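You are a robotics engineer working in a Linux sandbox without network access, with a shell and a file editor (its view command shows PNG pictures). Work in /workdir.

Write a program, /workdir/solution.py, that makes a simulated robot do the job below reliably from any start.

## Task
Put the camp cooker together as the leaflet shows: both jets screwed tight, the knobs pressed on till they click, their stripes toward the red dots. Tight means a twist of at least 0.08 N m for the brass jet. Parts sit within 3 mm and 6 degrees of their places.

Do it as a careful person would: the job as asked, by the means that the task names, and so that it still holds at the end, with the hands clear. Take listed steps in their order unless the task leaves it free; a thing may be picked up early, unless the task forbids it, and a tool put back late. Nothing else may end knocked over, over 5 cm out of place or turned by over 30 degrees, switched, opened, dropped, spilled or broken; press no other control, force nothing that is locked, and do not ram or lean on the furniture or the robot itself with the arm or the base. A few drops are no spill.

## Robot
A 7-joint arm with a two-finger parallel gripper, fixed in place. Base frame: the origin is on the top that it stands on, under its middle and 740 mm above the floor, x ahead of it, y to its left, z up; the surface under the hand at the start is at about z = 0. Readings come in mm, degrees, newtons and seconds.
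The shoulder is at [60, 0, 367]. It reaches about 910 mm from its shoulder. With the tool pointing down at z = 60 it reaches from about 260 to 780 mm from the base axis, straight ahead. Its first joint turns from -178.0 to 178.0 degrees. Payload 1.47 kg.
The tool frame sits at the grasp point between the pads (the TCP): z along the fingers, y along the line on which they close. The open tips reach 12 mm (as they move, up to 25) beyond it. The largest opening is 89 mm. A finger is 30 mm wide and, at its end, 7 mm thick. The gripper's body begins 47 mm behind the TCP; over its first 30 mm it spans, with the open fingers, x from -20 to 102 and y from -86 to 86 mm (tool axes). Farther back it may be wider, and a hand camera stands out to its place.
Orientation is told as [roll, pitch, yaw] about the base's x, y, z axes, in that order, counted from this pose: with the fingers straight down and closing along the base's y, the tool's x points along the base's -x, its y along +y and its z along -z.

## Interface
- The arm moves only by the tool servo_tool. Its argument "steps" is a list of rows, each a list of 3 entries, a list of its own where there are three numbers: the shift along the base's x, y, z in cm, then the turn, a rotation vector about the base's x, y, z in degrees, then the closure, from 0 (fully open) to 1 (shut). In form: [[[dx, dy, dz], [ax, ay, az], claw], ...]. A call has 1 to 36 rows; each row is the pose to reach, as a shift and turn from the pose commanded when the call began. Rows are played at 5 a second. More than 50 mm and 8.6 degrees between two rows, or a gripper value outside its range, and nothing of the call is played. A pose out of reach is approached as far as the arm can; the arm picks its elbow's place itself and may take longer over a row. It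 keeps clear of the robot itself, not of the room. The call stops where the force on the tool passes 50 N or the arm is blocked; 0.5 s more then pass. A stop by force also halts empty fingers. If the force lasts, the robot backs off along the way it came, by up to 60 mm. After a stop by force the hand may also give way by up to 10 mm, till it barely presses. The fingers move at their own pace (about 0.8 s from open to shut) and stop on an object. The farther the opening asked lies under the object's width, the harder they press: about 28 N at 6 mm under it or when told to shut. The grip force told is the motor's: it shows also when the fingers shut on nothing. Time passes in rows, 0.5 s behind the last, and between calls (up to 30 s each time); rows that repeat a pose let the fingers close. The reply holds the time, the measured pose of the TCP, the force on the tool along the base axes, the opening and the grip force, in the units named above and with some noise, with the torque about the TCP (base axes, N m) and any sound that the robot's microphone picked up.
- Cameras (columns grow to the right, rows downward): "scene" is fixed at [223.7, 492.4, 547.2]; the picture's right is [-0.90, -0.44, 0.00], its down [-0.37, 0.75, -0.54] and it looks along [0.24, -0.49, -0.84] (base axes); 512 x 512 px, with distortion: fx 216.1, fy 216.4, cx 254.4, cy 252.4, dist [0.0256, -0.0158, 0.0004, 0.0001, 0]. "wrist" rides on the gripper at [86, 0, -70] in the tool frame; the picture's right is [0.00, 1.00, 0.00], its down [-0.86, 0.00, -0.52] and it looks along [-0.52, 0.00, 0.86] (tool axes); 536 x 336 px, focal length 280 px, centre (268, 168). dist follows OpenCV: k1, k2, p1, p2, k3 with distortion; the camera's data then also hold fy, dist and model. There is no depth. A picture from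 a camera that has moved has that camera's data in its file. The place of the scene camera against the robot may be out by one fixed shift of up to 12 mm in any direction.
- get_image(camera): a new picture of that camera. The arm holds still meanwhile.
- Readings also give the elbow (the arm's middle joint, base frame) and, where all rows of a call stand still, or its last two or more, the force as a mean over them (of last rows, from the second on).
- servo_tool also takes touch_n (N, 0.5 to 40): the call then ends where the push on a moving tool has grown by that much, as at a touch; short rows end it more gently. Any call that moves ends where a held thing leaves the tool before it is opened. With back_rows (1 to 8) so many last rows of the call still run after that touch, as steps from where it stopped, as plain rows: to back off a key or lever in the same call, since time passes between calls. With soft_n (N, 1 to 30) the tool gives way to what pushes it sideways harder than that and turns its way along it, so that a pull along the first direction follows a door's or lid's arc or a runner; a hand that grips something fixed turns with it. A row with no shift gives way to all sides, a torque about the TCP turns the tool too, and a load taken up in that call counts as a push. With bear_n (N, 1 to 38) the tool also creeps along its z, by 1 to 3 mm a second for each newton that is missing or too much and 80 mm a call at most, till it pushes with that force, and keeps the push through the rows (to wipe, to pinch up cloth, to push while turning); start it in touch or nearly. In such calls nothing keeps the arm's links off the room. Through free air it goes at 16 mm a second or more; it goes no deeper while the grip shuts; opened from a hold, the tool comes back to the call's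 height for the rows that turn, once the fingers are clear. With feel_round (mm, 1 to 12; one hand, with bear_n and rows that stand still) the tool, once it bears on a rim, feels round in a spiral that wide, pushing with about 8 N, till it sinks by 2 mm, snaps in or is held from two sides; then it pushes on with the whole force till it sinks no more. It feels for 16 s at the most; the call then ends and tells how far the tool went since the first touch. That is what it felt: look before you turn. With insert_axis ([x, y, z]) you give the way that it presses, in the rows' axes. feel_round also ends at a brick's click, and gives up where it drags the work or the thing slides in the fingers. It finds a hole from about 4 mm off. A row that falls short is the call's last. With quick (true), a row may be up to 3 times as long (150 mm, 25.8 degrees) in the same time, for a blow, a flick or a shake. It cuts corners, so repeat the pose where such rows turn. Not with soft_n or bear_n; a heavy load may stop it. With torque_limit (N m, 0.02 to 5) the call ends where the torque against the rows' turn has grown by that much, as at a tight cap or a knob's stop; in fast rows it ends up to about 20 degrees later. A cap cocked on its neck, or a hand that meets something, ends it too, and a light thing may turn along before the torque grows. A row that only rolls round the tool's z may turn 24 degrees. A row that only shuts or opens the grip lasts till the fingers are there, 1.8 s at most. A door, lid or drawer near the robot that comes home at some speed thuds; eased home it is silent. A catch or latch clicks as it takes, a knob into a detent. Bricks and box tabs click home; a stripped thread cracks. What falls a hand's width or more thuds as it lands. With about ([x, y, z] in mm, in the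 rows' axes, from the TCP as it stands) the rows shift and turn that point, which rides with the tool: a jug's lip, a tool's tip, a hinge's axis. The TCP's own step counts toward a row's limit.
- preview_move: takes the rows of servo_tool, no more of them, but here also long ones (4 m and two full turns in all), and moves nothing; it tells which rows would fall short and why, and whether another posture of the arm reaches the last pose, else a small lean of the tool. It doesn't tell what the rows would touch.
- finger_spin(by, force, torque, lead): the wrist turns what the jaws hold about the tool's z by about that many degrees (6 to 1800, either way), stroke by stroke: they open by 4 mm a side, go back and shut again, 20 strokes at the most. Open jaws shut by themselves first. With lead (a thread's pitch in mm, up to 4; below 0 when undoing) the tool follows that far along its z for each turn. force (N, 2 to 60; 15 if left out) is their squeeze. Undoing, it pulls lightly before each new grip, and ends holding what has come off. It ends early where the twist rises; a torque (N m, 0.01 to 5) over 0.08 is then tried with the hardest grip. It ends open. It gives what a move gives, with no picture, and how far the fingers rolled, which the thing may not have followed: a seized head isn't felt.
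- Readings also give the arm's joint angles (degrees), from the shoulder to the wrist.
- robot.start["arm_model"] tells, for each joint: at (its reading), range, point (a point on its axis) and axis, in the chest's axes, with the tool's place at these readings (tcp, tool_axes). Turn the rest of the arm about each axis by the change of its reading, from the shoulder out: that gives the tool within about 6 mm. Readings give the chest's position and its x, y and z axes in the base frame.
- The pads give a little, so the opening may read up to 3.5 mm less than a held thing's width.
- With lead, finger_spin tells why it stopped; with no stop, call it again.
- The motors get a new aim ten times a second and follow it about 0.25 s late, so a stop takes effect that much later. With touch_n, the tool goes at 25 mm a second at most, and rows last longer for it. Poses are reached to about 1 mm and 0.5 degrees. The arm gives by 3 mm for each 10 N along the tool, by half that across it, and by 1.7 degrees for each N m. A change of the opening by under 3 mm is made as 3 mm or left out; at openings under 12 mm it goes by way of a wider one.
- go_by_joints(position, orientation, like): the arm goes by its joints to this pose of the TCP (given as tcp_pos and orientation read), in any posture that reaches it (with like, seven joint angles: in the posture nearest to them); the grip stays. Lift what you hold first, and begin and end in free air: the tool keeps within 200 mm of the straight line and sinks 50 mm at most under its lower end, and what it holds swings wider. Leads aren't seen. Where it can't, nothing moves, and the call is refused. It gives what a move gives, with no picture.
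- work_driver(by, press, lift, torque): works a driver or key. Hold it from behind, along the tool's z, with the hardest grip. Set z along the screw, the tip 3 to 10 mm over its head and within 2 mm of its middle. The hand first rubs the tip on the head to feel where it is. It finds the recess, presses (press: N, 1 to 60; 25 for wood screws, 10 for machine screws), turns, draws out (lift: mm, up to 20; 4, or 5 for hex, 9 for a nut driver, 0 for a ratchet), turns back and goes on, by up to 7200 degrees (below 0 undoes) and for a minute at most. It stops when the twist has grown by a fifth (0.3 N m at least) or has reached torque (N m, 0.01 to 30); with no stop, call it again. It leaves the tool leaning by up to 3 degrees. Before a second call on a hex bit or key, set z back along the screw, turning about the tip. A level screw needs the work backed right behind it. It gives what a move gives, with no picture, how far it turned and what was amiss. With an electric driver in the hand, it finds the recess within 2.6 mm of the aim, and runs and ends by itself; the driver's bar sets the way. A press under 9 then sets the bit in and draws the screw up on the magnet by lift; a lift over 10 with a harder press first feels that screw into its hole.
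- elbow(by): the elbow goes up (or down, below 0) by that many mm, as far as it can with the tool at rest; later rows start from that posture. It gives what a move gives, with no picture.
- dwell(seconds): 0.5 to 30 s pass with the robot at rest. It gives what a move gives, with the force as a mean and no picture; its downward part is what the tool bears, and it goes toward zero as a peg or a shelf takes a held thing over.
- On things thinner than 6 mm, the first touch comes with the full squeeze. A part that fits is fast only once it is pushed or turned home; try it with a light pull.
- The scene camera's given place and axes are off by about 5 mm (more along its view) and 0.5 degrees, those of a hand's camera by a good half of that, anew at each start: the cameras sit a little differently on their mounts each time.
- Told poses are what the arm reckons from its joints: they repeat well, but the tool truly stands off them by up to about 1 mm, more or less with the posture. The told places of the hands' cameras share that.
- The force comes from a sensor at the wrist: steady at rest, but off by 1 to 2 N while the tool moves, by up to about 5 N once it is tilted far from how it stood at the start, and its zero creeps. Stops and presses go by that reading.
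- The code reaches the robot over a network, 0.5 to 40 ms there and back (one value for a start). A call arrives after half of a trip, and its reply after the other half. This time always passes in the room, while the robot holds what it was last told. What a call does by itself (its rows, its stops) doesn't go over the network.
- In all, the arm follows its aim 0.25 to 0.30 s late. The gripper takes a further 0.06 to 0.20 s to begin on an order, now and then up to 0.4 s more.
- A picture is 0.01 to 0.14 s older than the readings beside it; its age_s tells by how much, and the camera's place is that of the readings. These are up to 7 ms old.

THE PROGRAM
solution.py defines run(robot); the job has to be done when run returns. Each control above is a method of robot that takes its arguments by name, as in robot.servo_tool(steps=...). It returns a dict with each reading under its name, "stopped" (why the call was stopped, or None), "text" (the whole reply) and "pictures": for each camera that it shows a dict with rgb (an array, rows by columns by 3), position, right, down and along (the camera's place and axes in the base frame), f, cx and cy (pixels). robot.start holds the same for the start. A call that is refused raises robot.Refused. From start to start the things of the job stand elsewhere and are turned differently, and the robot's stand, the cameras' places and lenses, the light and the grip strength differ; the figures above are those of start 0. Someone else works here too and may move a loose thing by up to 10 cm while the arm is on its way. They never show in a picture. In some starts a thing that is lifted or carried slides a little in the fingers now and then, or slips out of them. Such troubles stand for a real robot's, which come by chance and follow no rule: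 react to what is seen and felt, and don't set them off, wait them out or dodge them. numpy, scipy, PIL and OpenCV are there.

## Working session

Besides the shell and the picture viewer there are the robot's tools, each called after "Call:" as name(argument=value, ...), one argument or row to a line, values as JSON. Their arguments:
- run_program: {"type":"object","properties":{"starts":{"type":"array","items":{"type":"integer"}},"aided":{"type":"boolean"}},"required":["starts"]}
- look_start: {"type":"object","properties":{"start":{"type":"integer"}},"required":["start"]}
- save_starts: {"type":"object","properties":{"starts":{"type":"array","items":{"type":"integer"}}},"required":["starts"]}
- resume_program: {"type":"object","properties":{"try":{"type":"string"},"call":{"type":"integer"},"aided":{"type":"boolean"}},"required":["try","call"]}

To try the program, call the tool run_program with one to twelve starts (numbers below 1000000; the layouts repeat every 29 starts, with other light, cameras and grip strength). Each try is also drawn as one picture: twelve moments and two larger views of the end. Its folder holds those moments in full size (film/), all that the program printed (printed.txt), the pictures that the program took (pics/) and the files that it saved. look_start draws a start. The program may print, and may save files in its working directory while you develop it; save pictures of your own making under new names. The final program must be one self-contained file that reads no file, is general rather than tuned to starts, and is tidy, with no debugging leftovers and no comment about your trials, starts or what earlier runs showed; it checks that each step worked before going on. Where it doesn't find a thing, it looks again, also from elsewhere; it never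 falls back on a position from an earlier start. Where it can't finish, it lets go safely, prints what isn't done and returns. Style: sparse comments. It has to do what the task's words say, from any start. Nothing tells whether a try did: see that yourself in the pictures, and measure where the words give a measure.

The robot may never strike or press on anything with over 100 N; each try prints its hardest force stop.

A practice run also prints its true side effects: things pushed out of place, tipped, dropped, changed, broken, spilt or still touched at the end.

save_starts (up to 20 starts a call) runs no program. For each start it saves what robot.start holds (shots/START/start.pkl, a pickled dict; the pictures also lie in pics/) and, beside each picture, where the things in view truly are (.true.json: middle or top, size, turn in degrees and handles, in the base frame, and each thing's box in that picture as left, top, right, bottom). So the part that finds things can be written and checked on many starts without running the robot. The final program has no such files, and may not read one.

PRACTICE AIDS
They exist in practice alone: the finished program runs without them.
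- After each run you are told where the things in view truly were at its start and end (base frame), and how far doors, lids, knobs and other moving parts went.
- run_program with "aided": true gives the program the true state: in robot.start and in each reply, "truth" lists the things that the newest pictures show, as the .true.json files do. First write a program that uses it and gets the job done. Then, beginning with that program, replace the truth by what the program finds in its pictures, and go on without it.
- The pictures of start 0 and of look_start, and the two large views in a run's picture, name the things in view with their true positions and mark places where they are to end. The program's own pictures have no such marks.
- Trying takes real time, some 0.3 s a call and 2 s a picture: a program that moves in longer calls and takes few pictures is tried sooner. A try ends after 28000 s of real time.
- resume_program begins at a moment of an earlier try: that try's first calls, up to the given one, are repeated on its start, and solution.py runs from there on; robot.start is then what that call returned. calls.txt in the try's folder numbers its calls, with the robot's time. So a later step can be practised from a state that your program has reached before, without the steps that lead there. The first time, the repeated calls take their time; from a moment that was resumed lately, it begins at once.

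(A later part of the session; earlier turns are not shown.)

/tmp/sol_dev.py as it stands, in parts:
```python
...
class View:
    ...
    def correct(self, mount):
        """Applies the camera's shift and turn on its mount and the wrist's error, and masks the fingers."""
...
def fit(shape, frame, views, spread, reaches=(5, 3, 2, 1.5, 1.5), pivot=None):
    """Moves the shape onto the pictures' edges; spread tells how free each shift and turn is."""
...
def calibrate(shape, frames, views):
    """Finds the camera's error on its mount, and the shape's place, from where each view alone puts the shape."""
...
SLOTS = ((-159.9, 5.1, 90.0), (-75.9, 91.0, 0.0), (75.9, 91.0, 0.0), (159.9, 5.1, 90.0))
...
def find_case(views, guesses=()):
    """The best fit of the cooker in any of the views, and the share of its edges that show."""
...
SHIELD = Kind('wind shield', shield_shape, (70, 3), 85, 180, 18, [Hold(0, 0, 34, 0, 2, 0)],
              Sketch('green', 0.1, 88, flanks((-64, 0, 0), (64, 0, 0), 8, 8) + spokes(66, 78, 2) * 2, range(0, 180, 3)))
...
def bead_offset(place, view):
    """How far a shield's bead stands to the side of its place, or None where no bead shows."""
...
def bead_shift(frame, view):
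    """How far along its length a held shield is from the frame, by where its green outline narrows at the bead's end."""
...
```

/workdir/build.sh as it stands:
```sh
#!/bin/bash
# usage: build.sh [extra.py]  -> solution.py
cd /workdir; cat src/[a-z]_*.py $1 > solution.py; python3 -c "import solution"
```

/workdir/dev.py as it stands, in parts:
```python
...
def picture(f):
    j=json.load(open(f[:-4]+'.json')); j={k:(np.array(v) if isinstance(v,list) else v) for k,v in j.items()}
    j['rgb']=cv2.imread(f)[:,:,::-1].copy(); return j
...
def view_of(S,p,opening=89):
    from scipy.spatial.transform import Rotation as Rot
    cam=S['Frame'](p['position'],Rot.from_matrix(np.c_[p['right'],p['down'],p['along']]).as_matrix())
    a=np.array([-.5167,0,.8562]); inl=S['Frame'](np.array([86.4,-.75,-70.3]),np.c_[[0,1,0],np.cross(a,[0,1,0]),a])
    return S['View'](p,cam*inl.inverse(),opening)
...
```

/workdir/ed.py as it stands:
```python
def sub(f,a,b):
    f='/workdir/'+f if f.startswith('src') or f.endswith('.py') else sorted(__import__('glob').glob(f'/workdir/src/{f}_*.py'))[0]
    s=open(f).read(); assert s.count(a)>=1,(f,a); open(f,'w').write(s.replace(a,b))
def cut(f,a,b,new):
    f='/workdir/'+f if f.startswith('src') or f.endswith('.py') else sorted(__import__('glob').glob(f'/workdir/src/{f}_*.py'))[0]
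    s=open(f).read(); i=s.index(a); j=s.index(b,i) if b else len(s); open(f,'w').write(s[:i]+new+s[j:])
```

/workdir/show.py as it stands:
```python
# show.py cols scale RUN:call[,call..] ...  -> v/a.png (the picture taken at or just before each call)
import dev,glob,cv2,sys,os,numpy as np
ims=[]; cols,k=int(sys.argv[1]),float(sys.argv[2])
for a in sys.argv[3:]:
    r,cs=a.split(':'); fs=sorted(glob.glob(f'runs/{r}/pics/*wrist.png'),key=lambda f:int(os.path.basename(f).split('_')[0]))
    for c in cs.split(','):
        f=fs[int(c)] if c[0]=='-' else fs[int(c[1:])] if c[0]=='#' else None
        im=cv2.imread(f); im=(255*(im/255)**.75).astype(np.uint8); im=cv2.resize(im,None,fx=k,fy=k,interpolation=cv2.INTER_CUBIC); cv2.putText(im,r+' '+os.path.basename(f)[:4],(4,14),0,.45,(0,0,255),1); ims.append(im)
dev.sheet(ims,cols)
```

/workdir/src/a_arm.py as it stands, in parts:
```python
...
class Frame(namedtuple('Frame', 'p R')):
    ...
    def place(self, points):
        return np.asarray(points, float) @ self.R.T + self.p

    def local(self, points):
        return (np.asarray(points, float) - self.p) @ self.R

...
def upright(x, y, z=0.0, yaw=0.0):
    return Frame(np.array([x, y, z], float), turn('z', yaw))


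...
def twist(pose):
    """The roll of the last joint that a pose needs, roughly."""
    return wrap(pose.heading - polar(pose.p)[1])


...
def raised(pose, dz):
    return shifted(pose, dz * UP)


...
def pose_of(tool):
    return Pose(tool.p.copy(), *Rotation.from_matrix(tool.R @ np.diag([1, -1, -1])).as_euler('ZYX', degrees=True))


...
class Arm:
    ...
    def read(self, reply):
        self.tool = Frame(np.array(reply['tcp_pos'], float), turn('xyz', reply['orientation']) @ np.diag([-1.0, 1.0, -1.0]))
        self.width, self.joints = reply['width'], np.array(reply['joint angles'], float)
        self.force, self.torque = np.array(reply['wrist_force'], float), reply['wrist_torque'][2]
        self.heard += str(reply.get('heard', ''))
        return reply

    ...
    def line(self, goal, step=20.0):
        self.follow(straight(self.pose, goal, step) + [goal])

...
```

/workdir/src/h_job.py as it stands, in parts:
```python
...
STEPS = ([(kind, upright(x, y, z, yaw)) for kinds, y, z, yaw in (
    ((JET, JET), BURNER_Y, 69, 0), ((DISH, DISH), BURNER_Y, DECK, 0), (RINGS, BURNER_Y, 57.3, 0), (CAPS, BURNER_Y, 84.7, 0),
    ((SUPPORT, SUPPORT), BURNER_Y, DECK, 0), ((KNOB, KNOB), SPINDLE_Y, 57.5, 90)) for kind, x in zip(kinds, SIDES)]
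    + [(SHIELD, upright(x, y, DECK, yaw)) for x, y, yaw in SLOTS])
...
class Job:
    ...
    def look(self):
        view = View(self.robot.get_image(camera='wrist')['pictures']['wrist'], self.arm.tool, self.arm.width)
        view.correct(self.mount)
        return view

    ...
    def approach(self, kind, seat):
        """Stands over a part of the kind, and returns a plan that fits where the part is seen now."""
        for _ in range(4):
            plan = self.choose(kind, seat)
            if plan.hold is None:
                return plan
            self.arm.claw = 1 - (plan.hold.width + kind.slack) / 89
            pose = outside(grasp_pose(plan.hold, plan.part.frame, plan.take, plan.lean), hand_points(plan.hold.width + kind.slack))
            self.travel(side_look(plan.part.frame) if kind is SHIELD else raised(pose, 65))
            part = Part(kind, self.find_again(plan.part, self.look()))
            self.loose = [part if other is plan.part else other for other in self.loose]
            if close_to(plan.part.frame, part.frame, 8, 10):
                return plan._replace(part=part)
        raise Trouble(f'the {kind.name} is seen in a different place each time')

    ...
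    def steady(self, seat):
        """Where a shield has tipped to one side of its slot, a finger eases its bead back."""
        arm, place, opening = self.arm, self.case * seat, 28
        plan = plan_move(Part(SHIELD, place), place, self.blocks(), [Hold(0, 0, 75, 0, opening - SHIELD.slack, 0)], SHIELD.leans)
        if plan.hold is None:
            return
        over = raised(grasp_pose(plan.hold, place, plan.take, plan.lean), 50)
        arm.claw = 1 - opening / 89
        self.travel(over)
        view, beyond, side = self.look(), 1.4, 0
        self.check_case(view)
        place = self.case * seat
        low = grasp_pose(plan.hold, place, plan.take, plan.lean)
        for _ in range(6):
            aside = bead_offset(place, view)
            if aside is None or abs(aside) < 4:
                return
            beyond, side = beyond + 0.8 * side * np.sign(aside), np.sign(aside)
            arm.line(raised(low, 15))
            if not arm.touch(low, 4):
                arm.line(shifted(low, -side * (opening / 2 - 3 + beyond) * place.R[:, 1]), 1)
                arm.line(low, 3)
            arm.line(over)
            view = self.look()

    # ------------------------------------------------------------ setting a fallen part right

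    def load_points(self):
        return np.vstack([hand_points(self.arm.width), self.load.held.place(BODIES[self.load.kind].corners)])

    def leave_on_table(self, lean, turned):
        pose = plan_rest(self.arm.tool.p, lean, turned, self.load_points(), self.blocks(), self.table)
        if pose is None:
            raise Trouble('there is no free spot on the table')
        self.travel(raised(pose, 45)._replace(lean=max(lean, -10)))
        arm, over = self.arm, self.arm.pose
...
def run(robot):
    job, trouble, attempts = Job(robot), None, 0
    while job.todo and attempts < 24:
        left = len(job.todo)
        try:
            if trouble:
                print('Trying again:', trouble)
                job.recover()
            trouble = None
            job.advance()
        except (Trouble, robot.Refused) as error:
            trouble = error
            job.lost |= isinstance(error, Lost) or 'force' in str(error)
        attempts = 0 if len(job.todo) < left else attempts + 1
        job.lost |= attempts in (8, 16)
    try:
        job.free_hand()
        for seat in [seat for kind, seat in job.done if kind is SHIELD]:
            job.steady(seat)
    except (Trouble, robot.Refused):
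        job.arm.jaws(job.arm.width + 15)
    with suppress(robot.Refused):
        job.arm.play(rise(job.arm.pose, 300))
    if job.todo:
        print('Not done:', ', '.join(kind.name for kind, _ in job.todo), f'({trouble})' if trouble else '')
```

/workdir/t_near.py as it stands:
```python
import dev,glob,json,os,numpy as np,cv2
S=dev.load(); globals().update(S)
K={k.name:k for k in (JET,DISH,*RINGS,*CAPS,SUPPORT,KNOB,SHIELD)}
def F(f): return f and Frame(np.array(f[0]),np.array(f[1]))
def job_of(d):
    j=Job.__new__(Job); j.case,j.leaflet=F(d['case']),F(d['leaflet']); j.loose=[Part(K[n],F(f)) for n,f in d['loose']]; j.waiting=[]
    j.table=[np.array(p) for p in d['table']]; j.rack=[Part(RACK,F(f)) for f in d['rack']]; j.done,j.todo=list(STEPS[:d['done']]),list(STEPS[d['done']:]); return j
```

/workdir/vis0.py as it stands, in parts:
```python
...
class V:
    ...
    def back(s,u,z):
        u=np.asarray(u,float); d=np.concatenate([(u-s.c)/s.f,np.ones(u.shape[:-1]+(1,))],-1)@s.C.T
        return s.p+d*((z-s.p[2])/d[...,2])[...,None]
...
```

View /workdir/v/a.png

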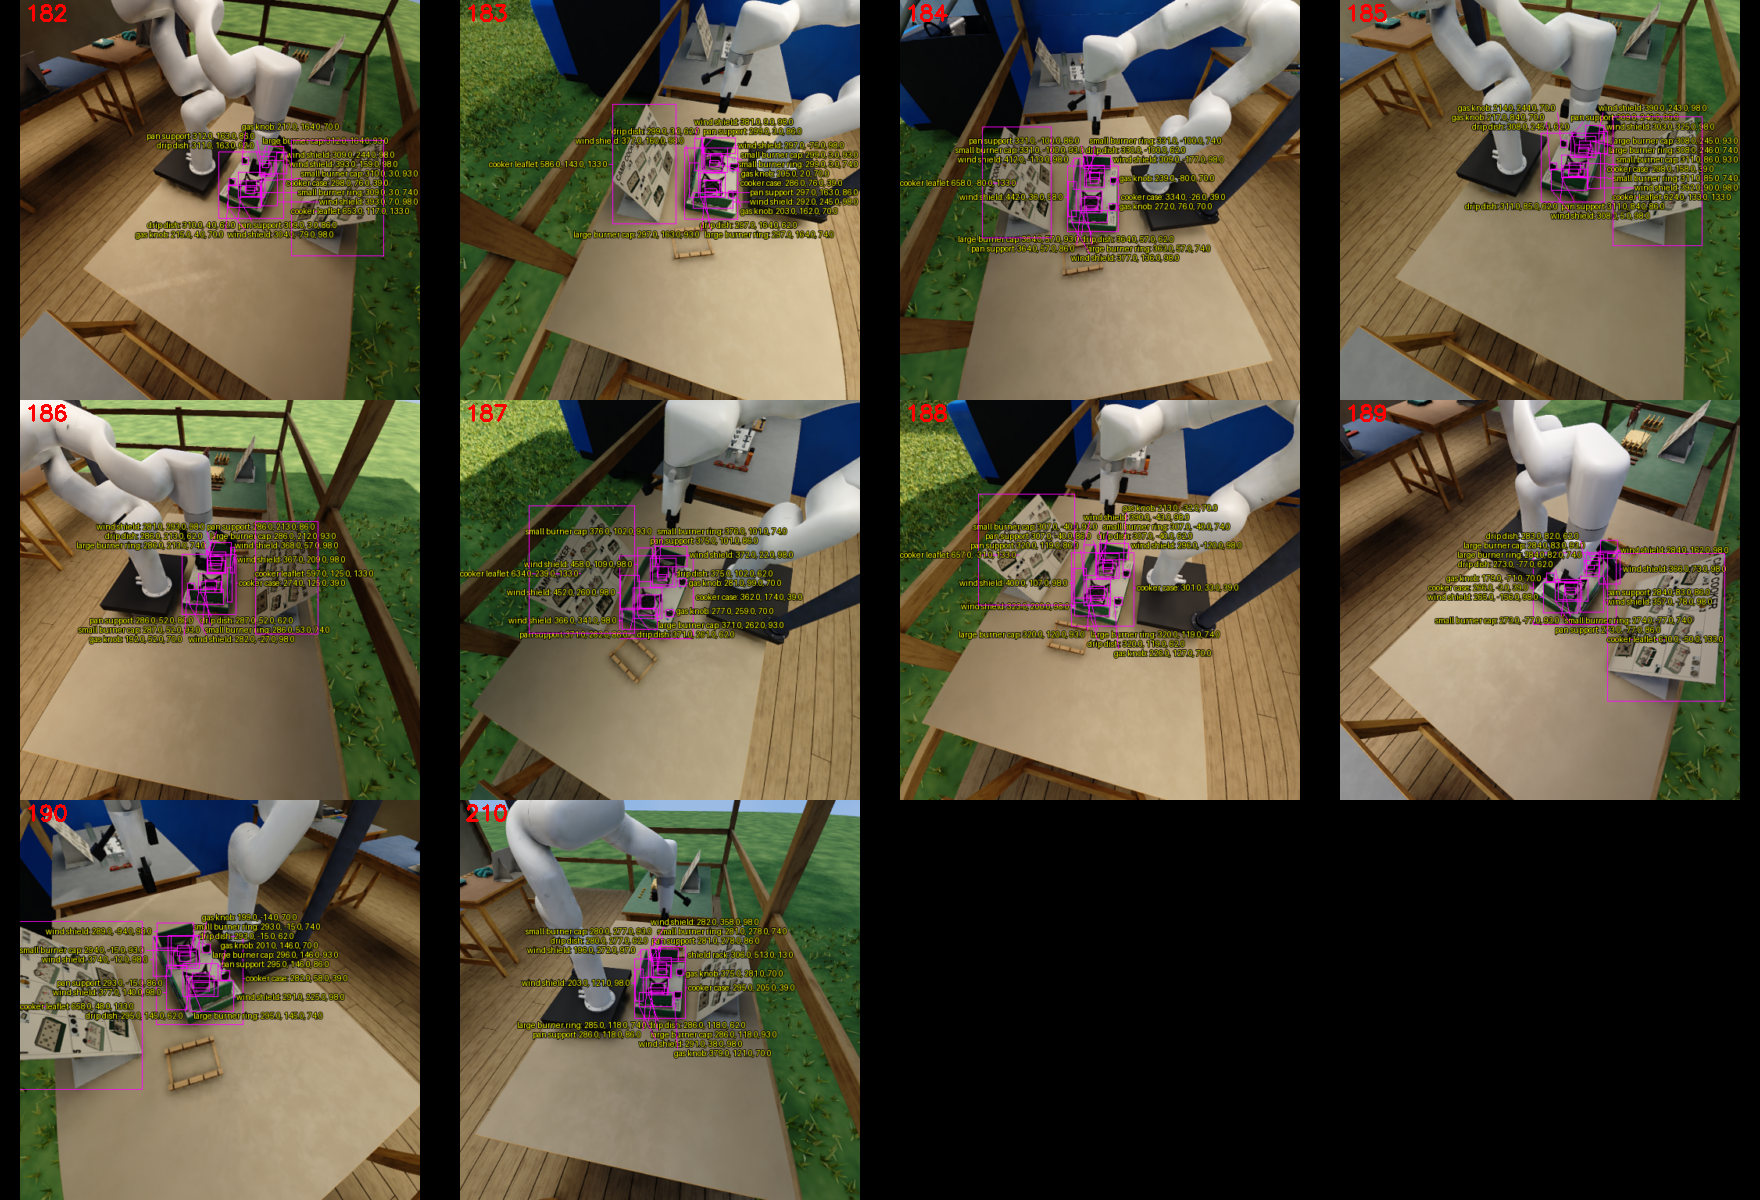

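```bash
cd /workdir; tail -42 runs/131_start210/calls.txt | tr '\n' ';'; echo; ./py <<'E'
exec(open('t_near.py').read())
for r,sl in (('131_start210',slice(-8,None)),('131_start186',slice(0,None)),('131_start189',slice(68,92))):
    fs=sorted(glob.glob(f'runs/{r}/pics/*wrist.png'),key=lambda f:int(os.path.basename(f).split('_')[0]))
    calls=[0]+[int(l.split()[0]) for l in open(f'runs/{r}/calls.txt') if 'get_image' in l]
    print(r,len(fs))
    o=[]
    for k,f in list(enumerate(fs))[sl]:
        q=pose_of(dev.view_of(S,dev.picture(f)).tool); o.append('#%d c%d %s t%d'%(k,calls[k],q.p.round().astype(int),twist(q)))
    print('; '.join(o))
E
python3 show.py 3 1 131_start210:-6,-5,-4,-3,-2,-1
```

```text
538 1065.2 s servo_tool;539 1066.2 s servo_tool;540 1069.5 s servo_tool;541 1070.5 s servo_tool;542 1074.2 s servo_tool;543 1075.4 s servo_tool;544 1077.1 s servo_tool;545 1078.3 s servo_tool;546 1080.6 s servo_tool;547 1080.6 s get_image;548 1081.6 s servo_tool;549 1084.7 s servo_tool;550 1085.9 s go_by_joints;551 1086.6 s servo_tool;552 1088.6 s servo_tool;553 1088.6 s get_image;554 1093.2 s servo_tool;555 1094.7 s servo_tool;556 1094.8 s get_image;557 1097.6 s servo_tool;558 1097.7 s get_image;559 1098.8 s servo_tool;560 1100.2 s servo_tool;561 1103.6 s servo_tool;562 1105.3 s servo_tool;563 1106.7 s servo_tool;564 1106.7 s get_image;565 1107.9 s servo_tool;566 1109.3 s servo_tool;567 1112.5 s servo_tool;568 1114.0 s servo_tool;569 1115.4 s servo_tool;570 1115.4 s get_image;571 1119.9 s servo_tool;572 1119.9 s get_image;573 1121.1 s servo_tool;574 1122.5 s servo_tool;575 1125.8 s servo_tool;576 1127.6 s servo_tool;577 1129.0 s servo_tool;578 1129.0 s get_image;579 1130.8 s servo_tool;
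131_start210 82
#74 c547 [281 422 207] t-60; #75 c553 [292  38 206] t-8; #76 c556 [204 124 208] t50; #77 c558 [199 272 206] t28; #78 c564 [199 271 206] t28; #79 c570 [199 271 205] t28; #80 c572 [283 358 206] t-56; #81 c578 [283 358 205] t-56
131_start186 81
#0 c0 [296 361 310] t122; #1 c5 [174 456 370] t0; #2 c8 [430 290 370] t0; #3 c11 [530   0 370] t0; #4 c14 [ 430 -290  370] t0; #5 c17 [ 174 -456  370] t0; #6 c20 [ 193 -366  330] t0; #7 c23 [ 379 -224  330] t0; #8 c26 [449  -1 330] t0; #9 c29 [379 223 330] t0; #10 c32 [193 366 330] t0; #11 c39 [287 124 228] t103; #12 c44 [317 159 248] t0; #13 c48 [295 146 188] t0; #14 c55 [272 149 228] t-103; #15 c63 [ 163 -268   93] t-1; #16 c68 [ 163 -267   28] t-1; #17 c78 [286 212 125] t-2; #18 c127 [  57 -225   93] t0; #19 c132 [  58 -215   27] t0; #20 c139 [287  52 124] t-2; #21 c181 [ 370 -170   94] t-1; #22 c186 [ 369 -170   29] t-1; #23 c192 [293 171 118] t-25; #24 c198 [292 171 135] t-26; #25 c203 [184 545  95] t2; #26 c208 [184 546  29] t2; #27 c215 [286  10 118] t-2; #28 c221 [286  11 135] t-2; #29 c226 [ 378 -264  106] t0; #30 c231 [ 378 -264   41] t0; #31 c238 [285 213 130] t-2; #32 c244 [284 213 151] t-3; #33 c252 [ 293 -187  108] t-1; #34 c257 [ 292 -187   43] t-1; #35 c261 [286  52 132] t-3; #36 c267 [285  52 152] t-2; #37 c275 [ 202 -400   90] t0; #38 c280 [ 202 -400   25] t0; #39 c288 [285 212 136] t-2; #40 c294 [285 212 158] t-2; #41 c302 [ 211 -210   92] t4; #42 c307 [ 211 -210   27] t4; #43 c313 [287  52 138] t-2; #44 c319 [286  52 161] t-2; #45 c322 [ 513 -339  137] t5; #46 c327 [ 514 -340   72] t5; #47 c334 [286 212 156] t-43; #48 c340 [285 213 180] t-43; #49 c345 [123 392 138] t-17; #50 c350 [123 392  72] t-17; #51 c356 [286  52 155] t-12; #52 c362 [285  52 181] t-13; #53 c364 [433 126 101] t-39; #54 c369 [434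 126  36] t-38; #55 c378 [191 212 123] t122; #56 c389 [462 -30 104] t22; #57 c394 [461 -31  39] t23; #58 c413 [ 388 -147  105] t89; #59 c418 [ 388 -147   40] t89; #60 c425 [196  54 126] t-21; #61 c436 [341 436 166] t-46; #62 c444 [385 444  64] t46; #63 c448 [281 292 189] t-52; #64 c458 [280 357 206] t-58; #65 c460 [383 443 166] t-43; #66 c468 [427 451  65] t49; #67 c471 [367 208 190] t56; #68 c481 [432 208 206] t60; #69 c486 [259 420 167] t-54; #70 c494 [303 429  64] t39; #71 c500 [368  56 190] t79; #72 c510 [433  57 206] t81; #73 c513 [300 429 166] t-50; #74 c521 [344 437  64] t43; #75 c525 [283 -28 189] t7; #76 c537 [293 -97 206] t22; #77 c546 [281 293 206] t-52; #78 c549 [367 208 205] t55; #79 c553 [368  57 205] t79; #80 c556 [282 -27 205] t7
131_start189 94
#68 c466 [430  68 206] t75; #69 c471 [289 283 166] t-59; #70 c477 [335 276  65] t37; #71 c481 [356 -78 190] t-78; #72 c491 [419 -82 206] t-80; #73 c496 [331 277 167] t-53; #74 c502 [174 456 370] t0; #75 c505 [431 289 370] t0; #76 c508 [530   0 370] t0; #77 c511 [ 430 -289  370] t0; #78 c514 [ 173 -456  370] t0; #79 c517 [ 194 -367  330] t0; #80 c520 [ 380 -224  330] t0; #81 c523 [450   1 330] t0; #82 c526 [379 224 330] t0; #83 c529 [194 367 330] t0; #84 c531 [334 275 166] t-52; #85 c537 [379 270  64] t42; #86 c546 [ 265 -157  189] t33; #87 c558 [ 265 -225  206] t44; #88 c567 [285 163 205] t-39; #89 c572 [366  73 205] t72; #90 c578 [365  73 206] t72; #91 c581 [356 -78 205] t-78
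```

View /workdir/v/a.png

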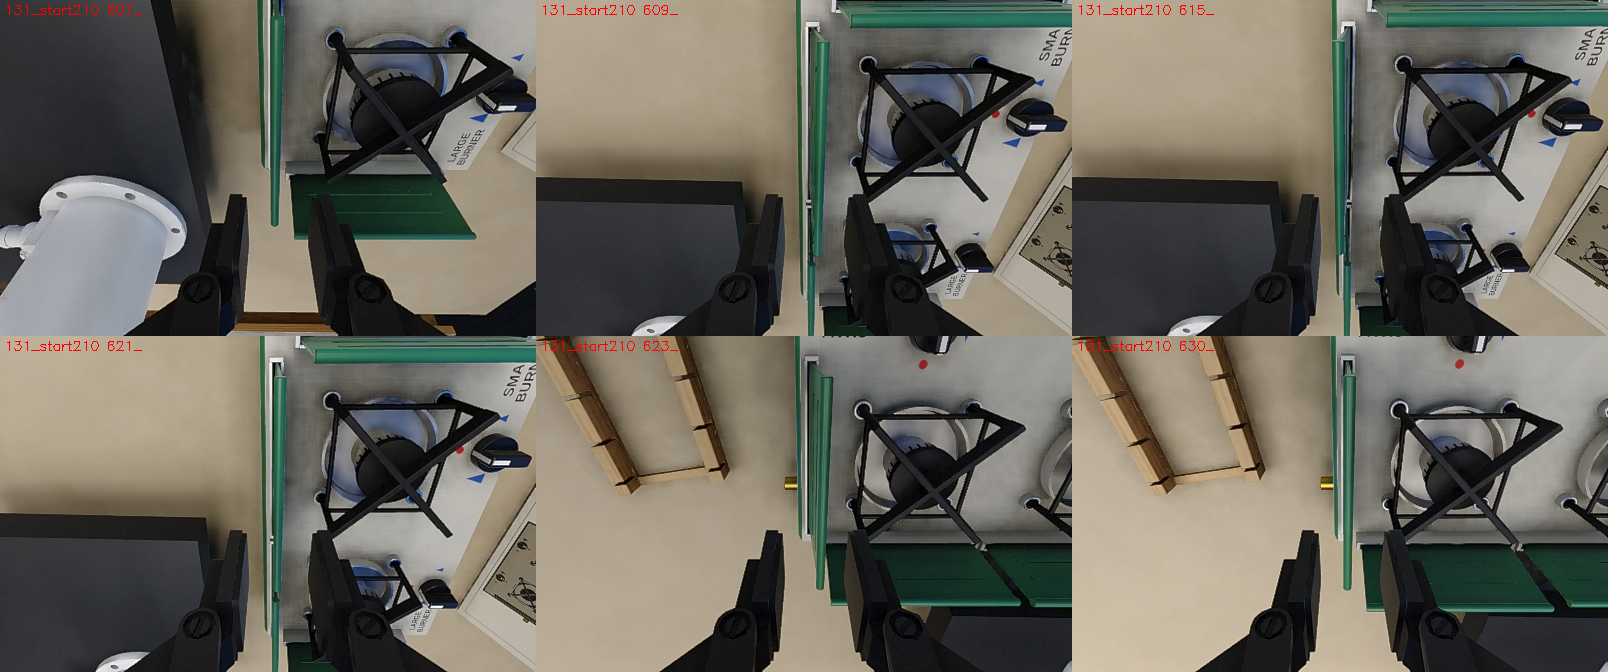

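```bash
cd /workdir; ./py <<'E'
exec(open('t_near.py').read())
r='131_start210'
fs=sorted(glob.glob(f'runs/{r}/pics/*wrist.png'),key=lambda f:int(os.path.basename(f).split('_')[0]))
V=[dev.view_of(S,dev.picture(f)) for f in fs[11:15]]
guess=upright(292.2,198.1,0,91.8)
fr=[find_case([v],[guess])[0] for v in V]
case,mount=calibrate(case_shape,fr,V); print(case.p,case.yaw,SLOTS)
for k in range(-7,0):
    v=dev.view_of(S,dev.picture(fs[k]),28); v.correct(mount)
    c,sh=fit(case_shape,upright(*case.p[:2],0,case.yaw),[v],(3,3,.5,.05,.05,.5),(8,5,3,2,1.5))
    print(fs[k][-13:-10],c.p.round(1),'%.2f'%sh,[bead_offset(c*s,v) for _,s in STEPS[12:]])
    if k in (-4,-3):
        pl=c*STEPS[14][1]; f,s=fit(SHIELD.shape,pl,[v],(2,1,0,4,0,1),(8,5,3,2,1.5)); print('   fit',pl.local(f.place([0,0,43])),f.tilt,s)
        a=bead_offset(pl,v); print('   along',bead_shift(pl*upright(0,a),v))
E
python3 show.py 3 1 131_start189:#69,#73,#84 131_start186:#35,#55,#60; ./py <<'E'
exec(open('t_near.py').read())
r='131_start185'
fs=sorted(glob.glob(f'runs/{r}/pics/*wrist.png'),key=lambda f:int(os.path.basename(f).split('_')[0]))
print('; '.join('#%d %s'%(k,pose_of(dev.view_of(S,dev.picture(f)).tool).p.round().astype(int)) for k,f in list(enumerate(fs))[15:]))
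E
```

```text
[293.06 198.3    0.  ] 91.61068611249618 ((-159.9, 5.1, 90.0), (-75.9, 91.0, 0.0), (75.9, 91.0, 0.0), (159.9, 5.1, 90.0))
604 [292.4 198.2  -0.1] 0.52 [np.float64(1.5), np.float64(1.5), None, None]
607 [291.7 198.3   0.1] 0.40 [np.float64(1.0), np.float64(-1.5), None, None]
609 [292.2 198.    0.2] 0.54 [None, np.float64(-1.0), np.float64(-4.0), np.float64(5.5)]
615 [292.3 198.    0.1] 0.51 [None, np.float64(-1.0), np.float64(4.5), np.float64(5.5)]
   fit [ 2.29  1.48 42.98] 1.8476160511471091 0.5694444444444444
   along -0.19999999999960494
621 [292.2 197.9   0.1] 0.52 [None, np.float64(-1.0), np.float64(-1.5), np.float64(5.5)]
   fit [-0.06  0.15 43.  ] 0.2098738680178257 0.7361111111111112
   along -0.5999999999996106
623 [292.9 197.8   0.1] 0.59 [None, None, np.float64(0.5), np.float64(6.0)]
630 [293.  197.9   0.1] 0.53 [None, None, np.float64(6.5), np.float64(-1.5)]
#15 [444  16  92]; #16 [443  16  28]; #17 [309 245 125]; #18 [ 476 -129   93]; #19 [ 476 -128   27]; #20 [312  86 124]; #21 [175 650  94]; #22 [174 650  29]; #23 [316 204 119]; #24 [316 203 136]; #25 [ 262 -195   94]; #26 [ 263 -194   29]; #27 [319  44 118]; #28 [319  44 136]; #29 [  59 -251  107]; #30 [  60 -250   41]; #31 [ 119 -274  180]; #32 [ 139 -293  200]; #33 [ 138 -289  140]; #34 [ 147 -267  180]; #35 [  95 -269  180]; #36 [  83 -302  200]; #37 [  82 -289  140]; #38 [  66 -272  180]; #39 [  80 -268  106]; #40 [  80 -268   41]; #41 [307 246 131]; #42 [309 246 150]; #43 [ 560 -155  107]; #44 [ 560 -156   42]; #45 [311  86 133]; #46 [310  86 152]; #47 [ 175 -350   90]; #48 [ 176 -350   25]; #49 [308 245 137]; #50 [309 245 159]; #51 [ 174 -200   91]; #52 [ 175 -200   27]; #53 [ 301 -133  180]; #54 [ 334 -132  200]; #55 [ 324 -128  140]; #56 [ 314 -106  180]; #57 [ 287 -155   91]; #58 [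 287 -155   27]; #59 [312  85 138]; #60 [310  85 161]; #61 [ 435 -339  137]; #62 [ 436 -340   72]; #63 [308 245 155]; #64 [309 245 179]; #65 [176 497 137]; #66 [176 496  72]; #67 [311  85 155]; #68 [310  85 180]; #69 [ 392 -121  101]; #70 [ 393 -120   36]; #71 [214 243 122]; #72 [480 117  93]; #73 [479 116  27]; #74 [ 436 -106  104]; #75 [ 436 -106   39]; #76 [216  84 126]; #77 [246 424 167]; #78 [292 426  64]; #79 [303 325 190]; #80 [301 390 206]; #81 [374 430 166]; #82 [417 432  64]; #83 [390 243 189]; #84 [455 244 206]; #85 [289 425 166]; #86 [336 425  64]; #87 [393  88 189]; #88 [457  89 206]; #89 [330 428 166]; #90 [380 431  64]; #91 [308   5 190]; #92 [309 -60 206]; #93 [302 325 205]; #94 [391 244 205]; #95 [390 243 205]; #96 [393  91 205]; #97 [309   5 206]; #98 [309   5 205]
```

View /workdir/v/a.png

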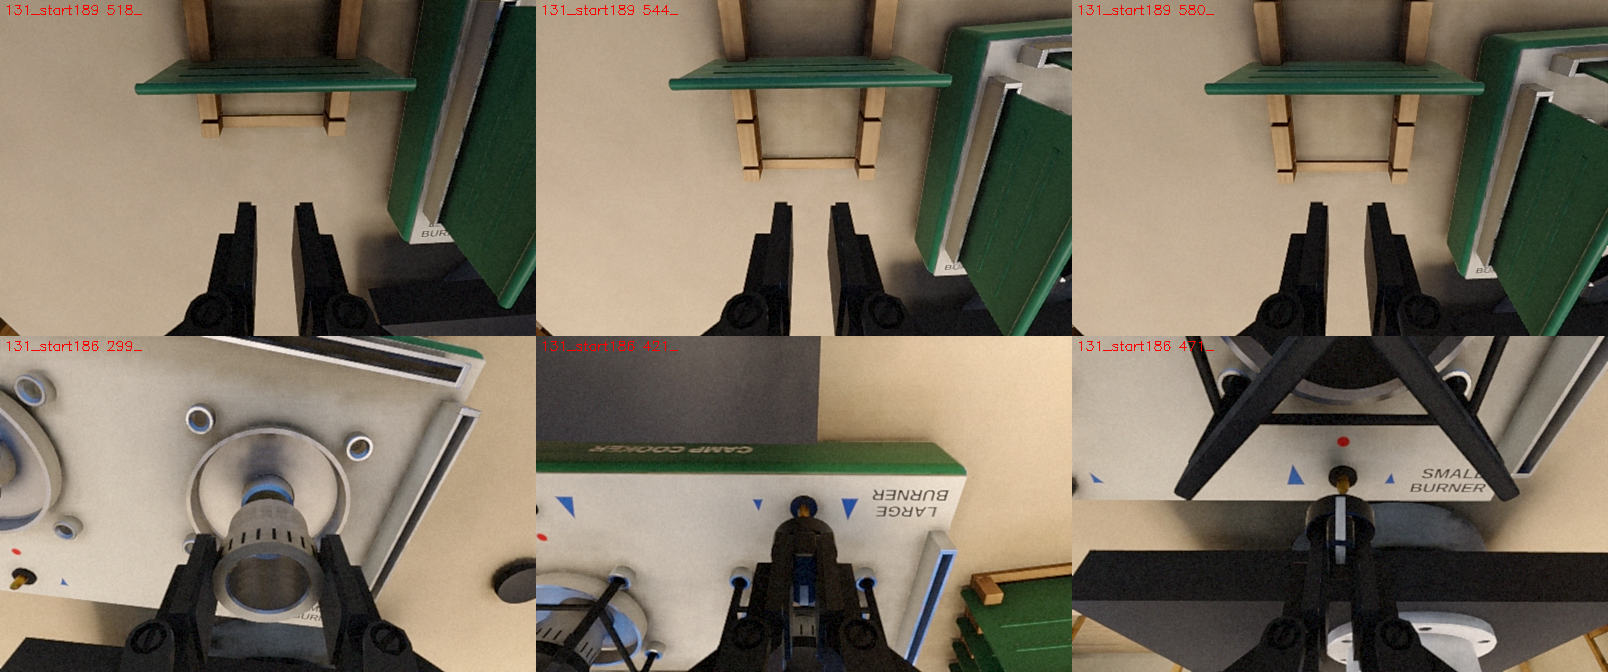

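```bash
cd /workdir; ./py <<'E'
from ed import *
sub('h','''        """Where a shield has tipped to one side of its slot, a finger eases its bead back."""''','''        """Where a shield has tipped to one side of its slot, a finger eases its bead back; tells whether it had to."""''')
sub('h','''        if plan.hold is None:
            return
        over = raised(''','''        if plan.hold is None:
            return False
        over = raised(''')
sub('h','''            if aside is None or abs(aside) < 4:
                return
''','''            if aside is None or abs(aside) < 4:
                break
''')
sub('h','''            arm.line(over)
            view = self.look()

''','''            arm.line(over)
            view = self.look()
        return side != 0

    def steady_shields(self):
        """A shield that was eased back may slowly tip again, so it gets another look once it has settled."""
        seats = [seat for kind, seat in self.done if kind is SHIELD and self.steady(seat)]
        for _ in range(3):
            if seats:
                self.robot.dwell(seconds=15)
                seats = [seat for seat in seats if self.steady(seat)]

''')
sub('h','''        for seat in [seat for kind, seat in job.done if kind is SHIELD]:
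            job.steady(seat)
''','''        job.steady_shields()
''')
E
./build.sh && cp -r src src_bak18 && diff -r src src_bak17
```

```text
diff -r src/h_job.py src_bak17/h_job.py
466c466
<         """Where a shield has tipped to one side of its slot, a finger eases its bead back; tells whether it had to."""
---
>         """Where a shield has tipped to one side of its slot, a finger eases its bead back."""
470c470
<             return False
---
>             return
481c481
<                 break
---
>                 return
489,497d488
<         return side != 0
< 
<     def steady_shields(self):
<         """A shield that was eased back may slowly tip again, so it gets another look once it has settled."""
<         seats = [seat for kind, seat in self.done if kind is SHIELD and self.steady(seat)]
<         for _ in range(3):
<             if seats:
<                 self.robot.dwell(seconds=15)
<                 seats = [seat for seat in seats if self.steady(seat)]
717c708,709
<         job.steady_shields()
---
>         for seat in [seat for kind, seat in job.done if kind is SHIELD]:
>             job.steady(seat)
```

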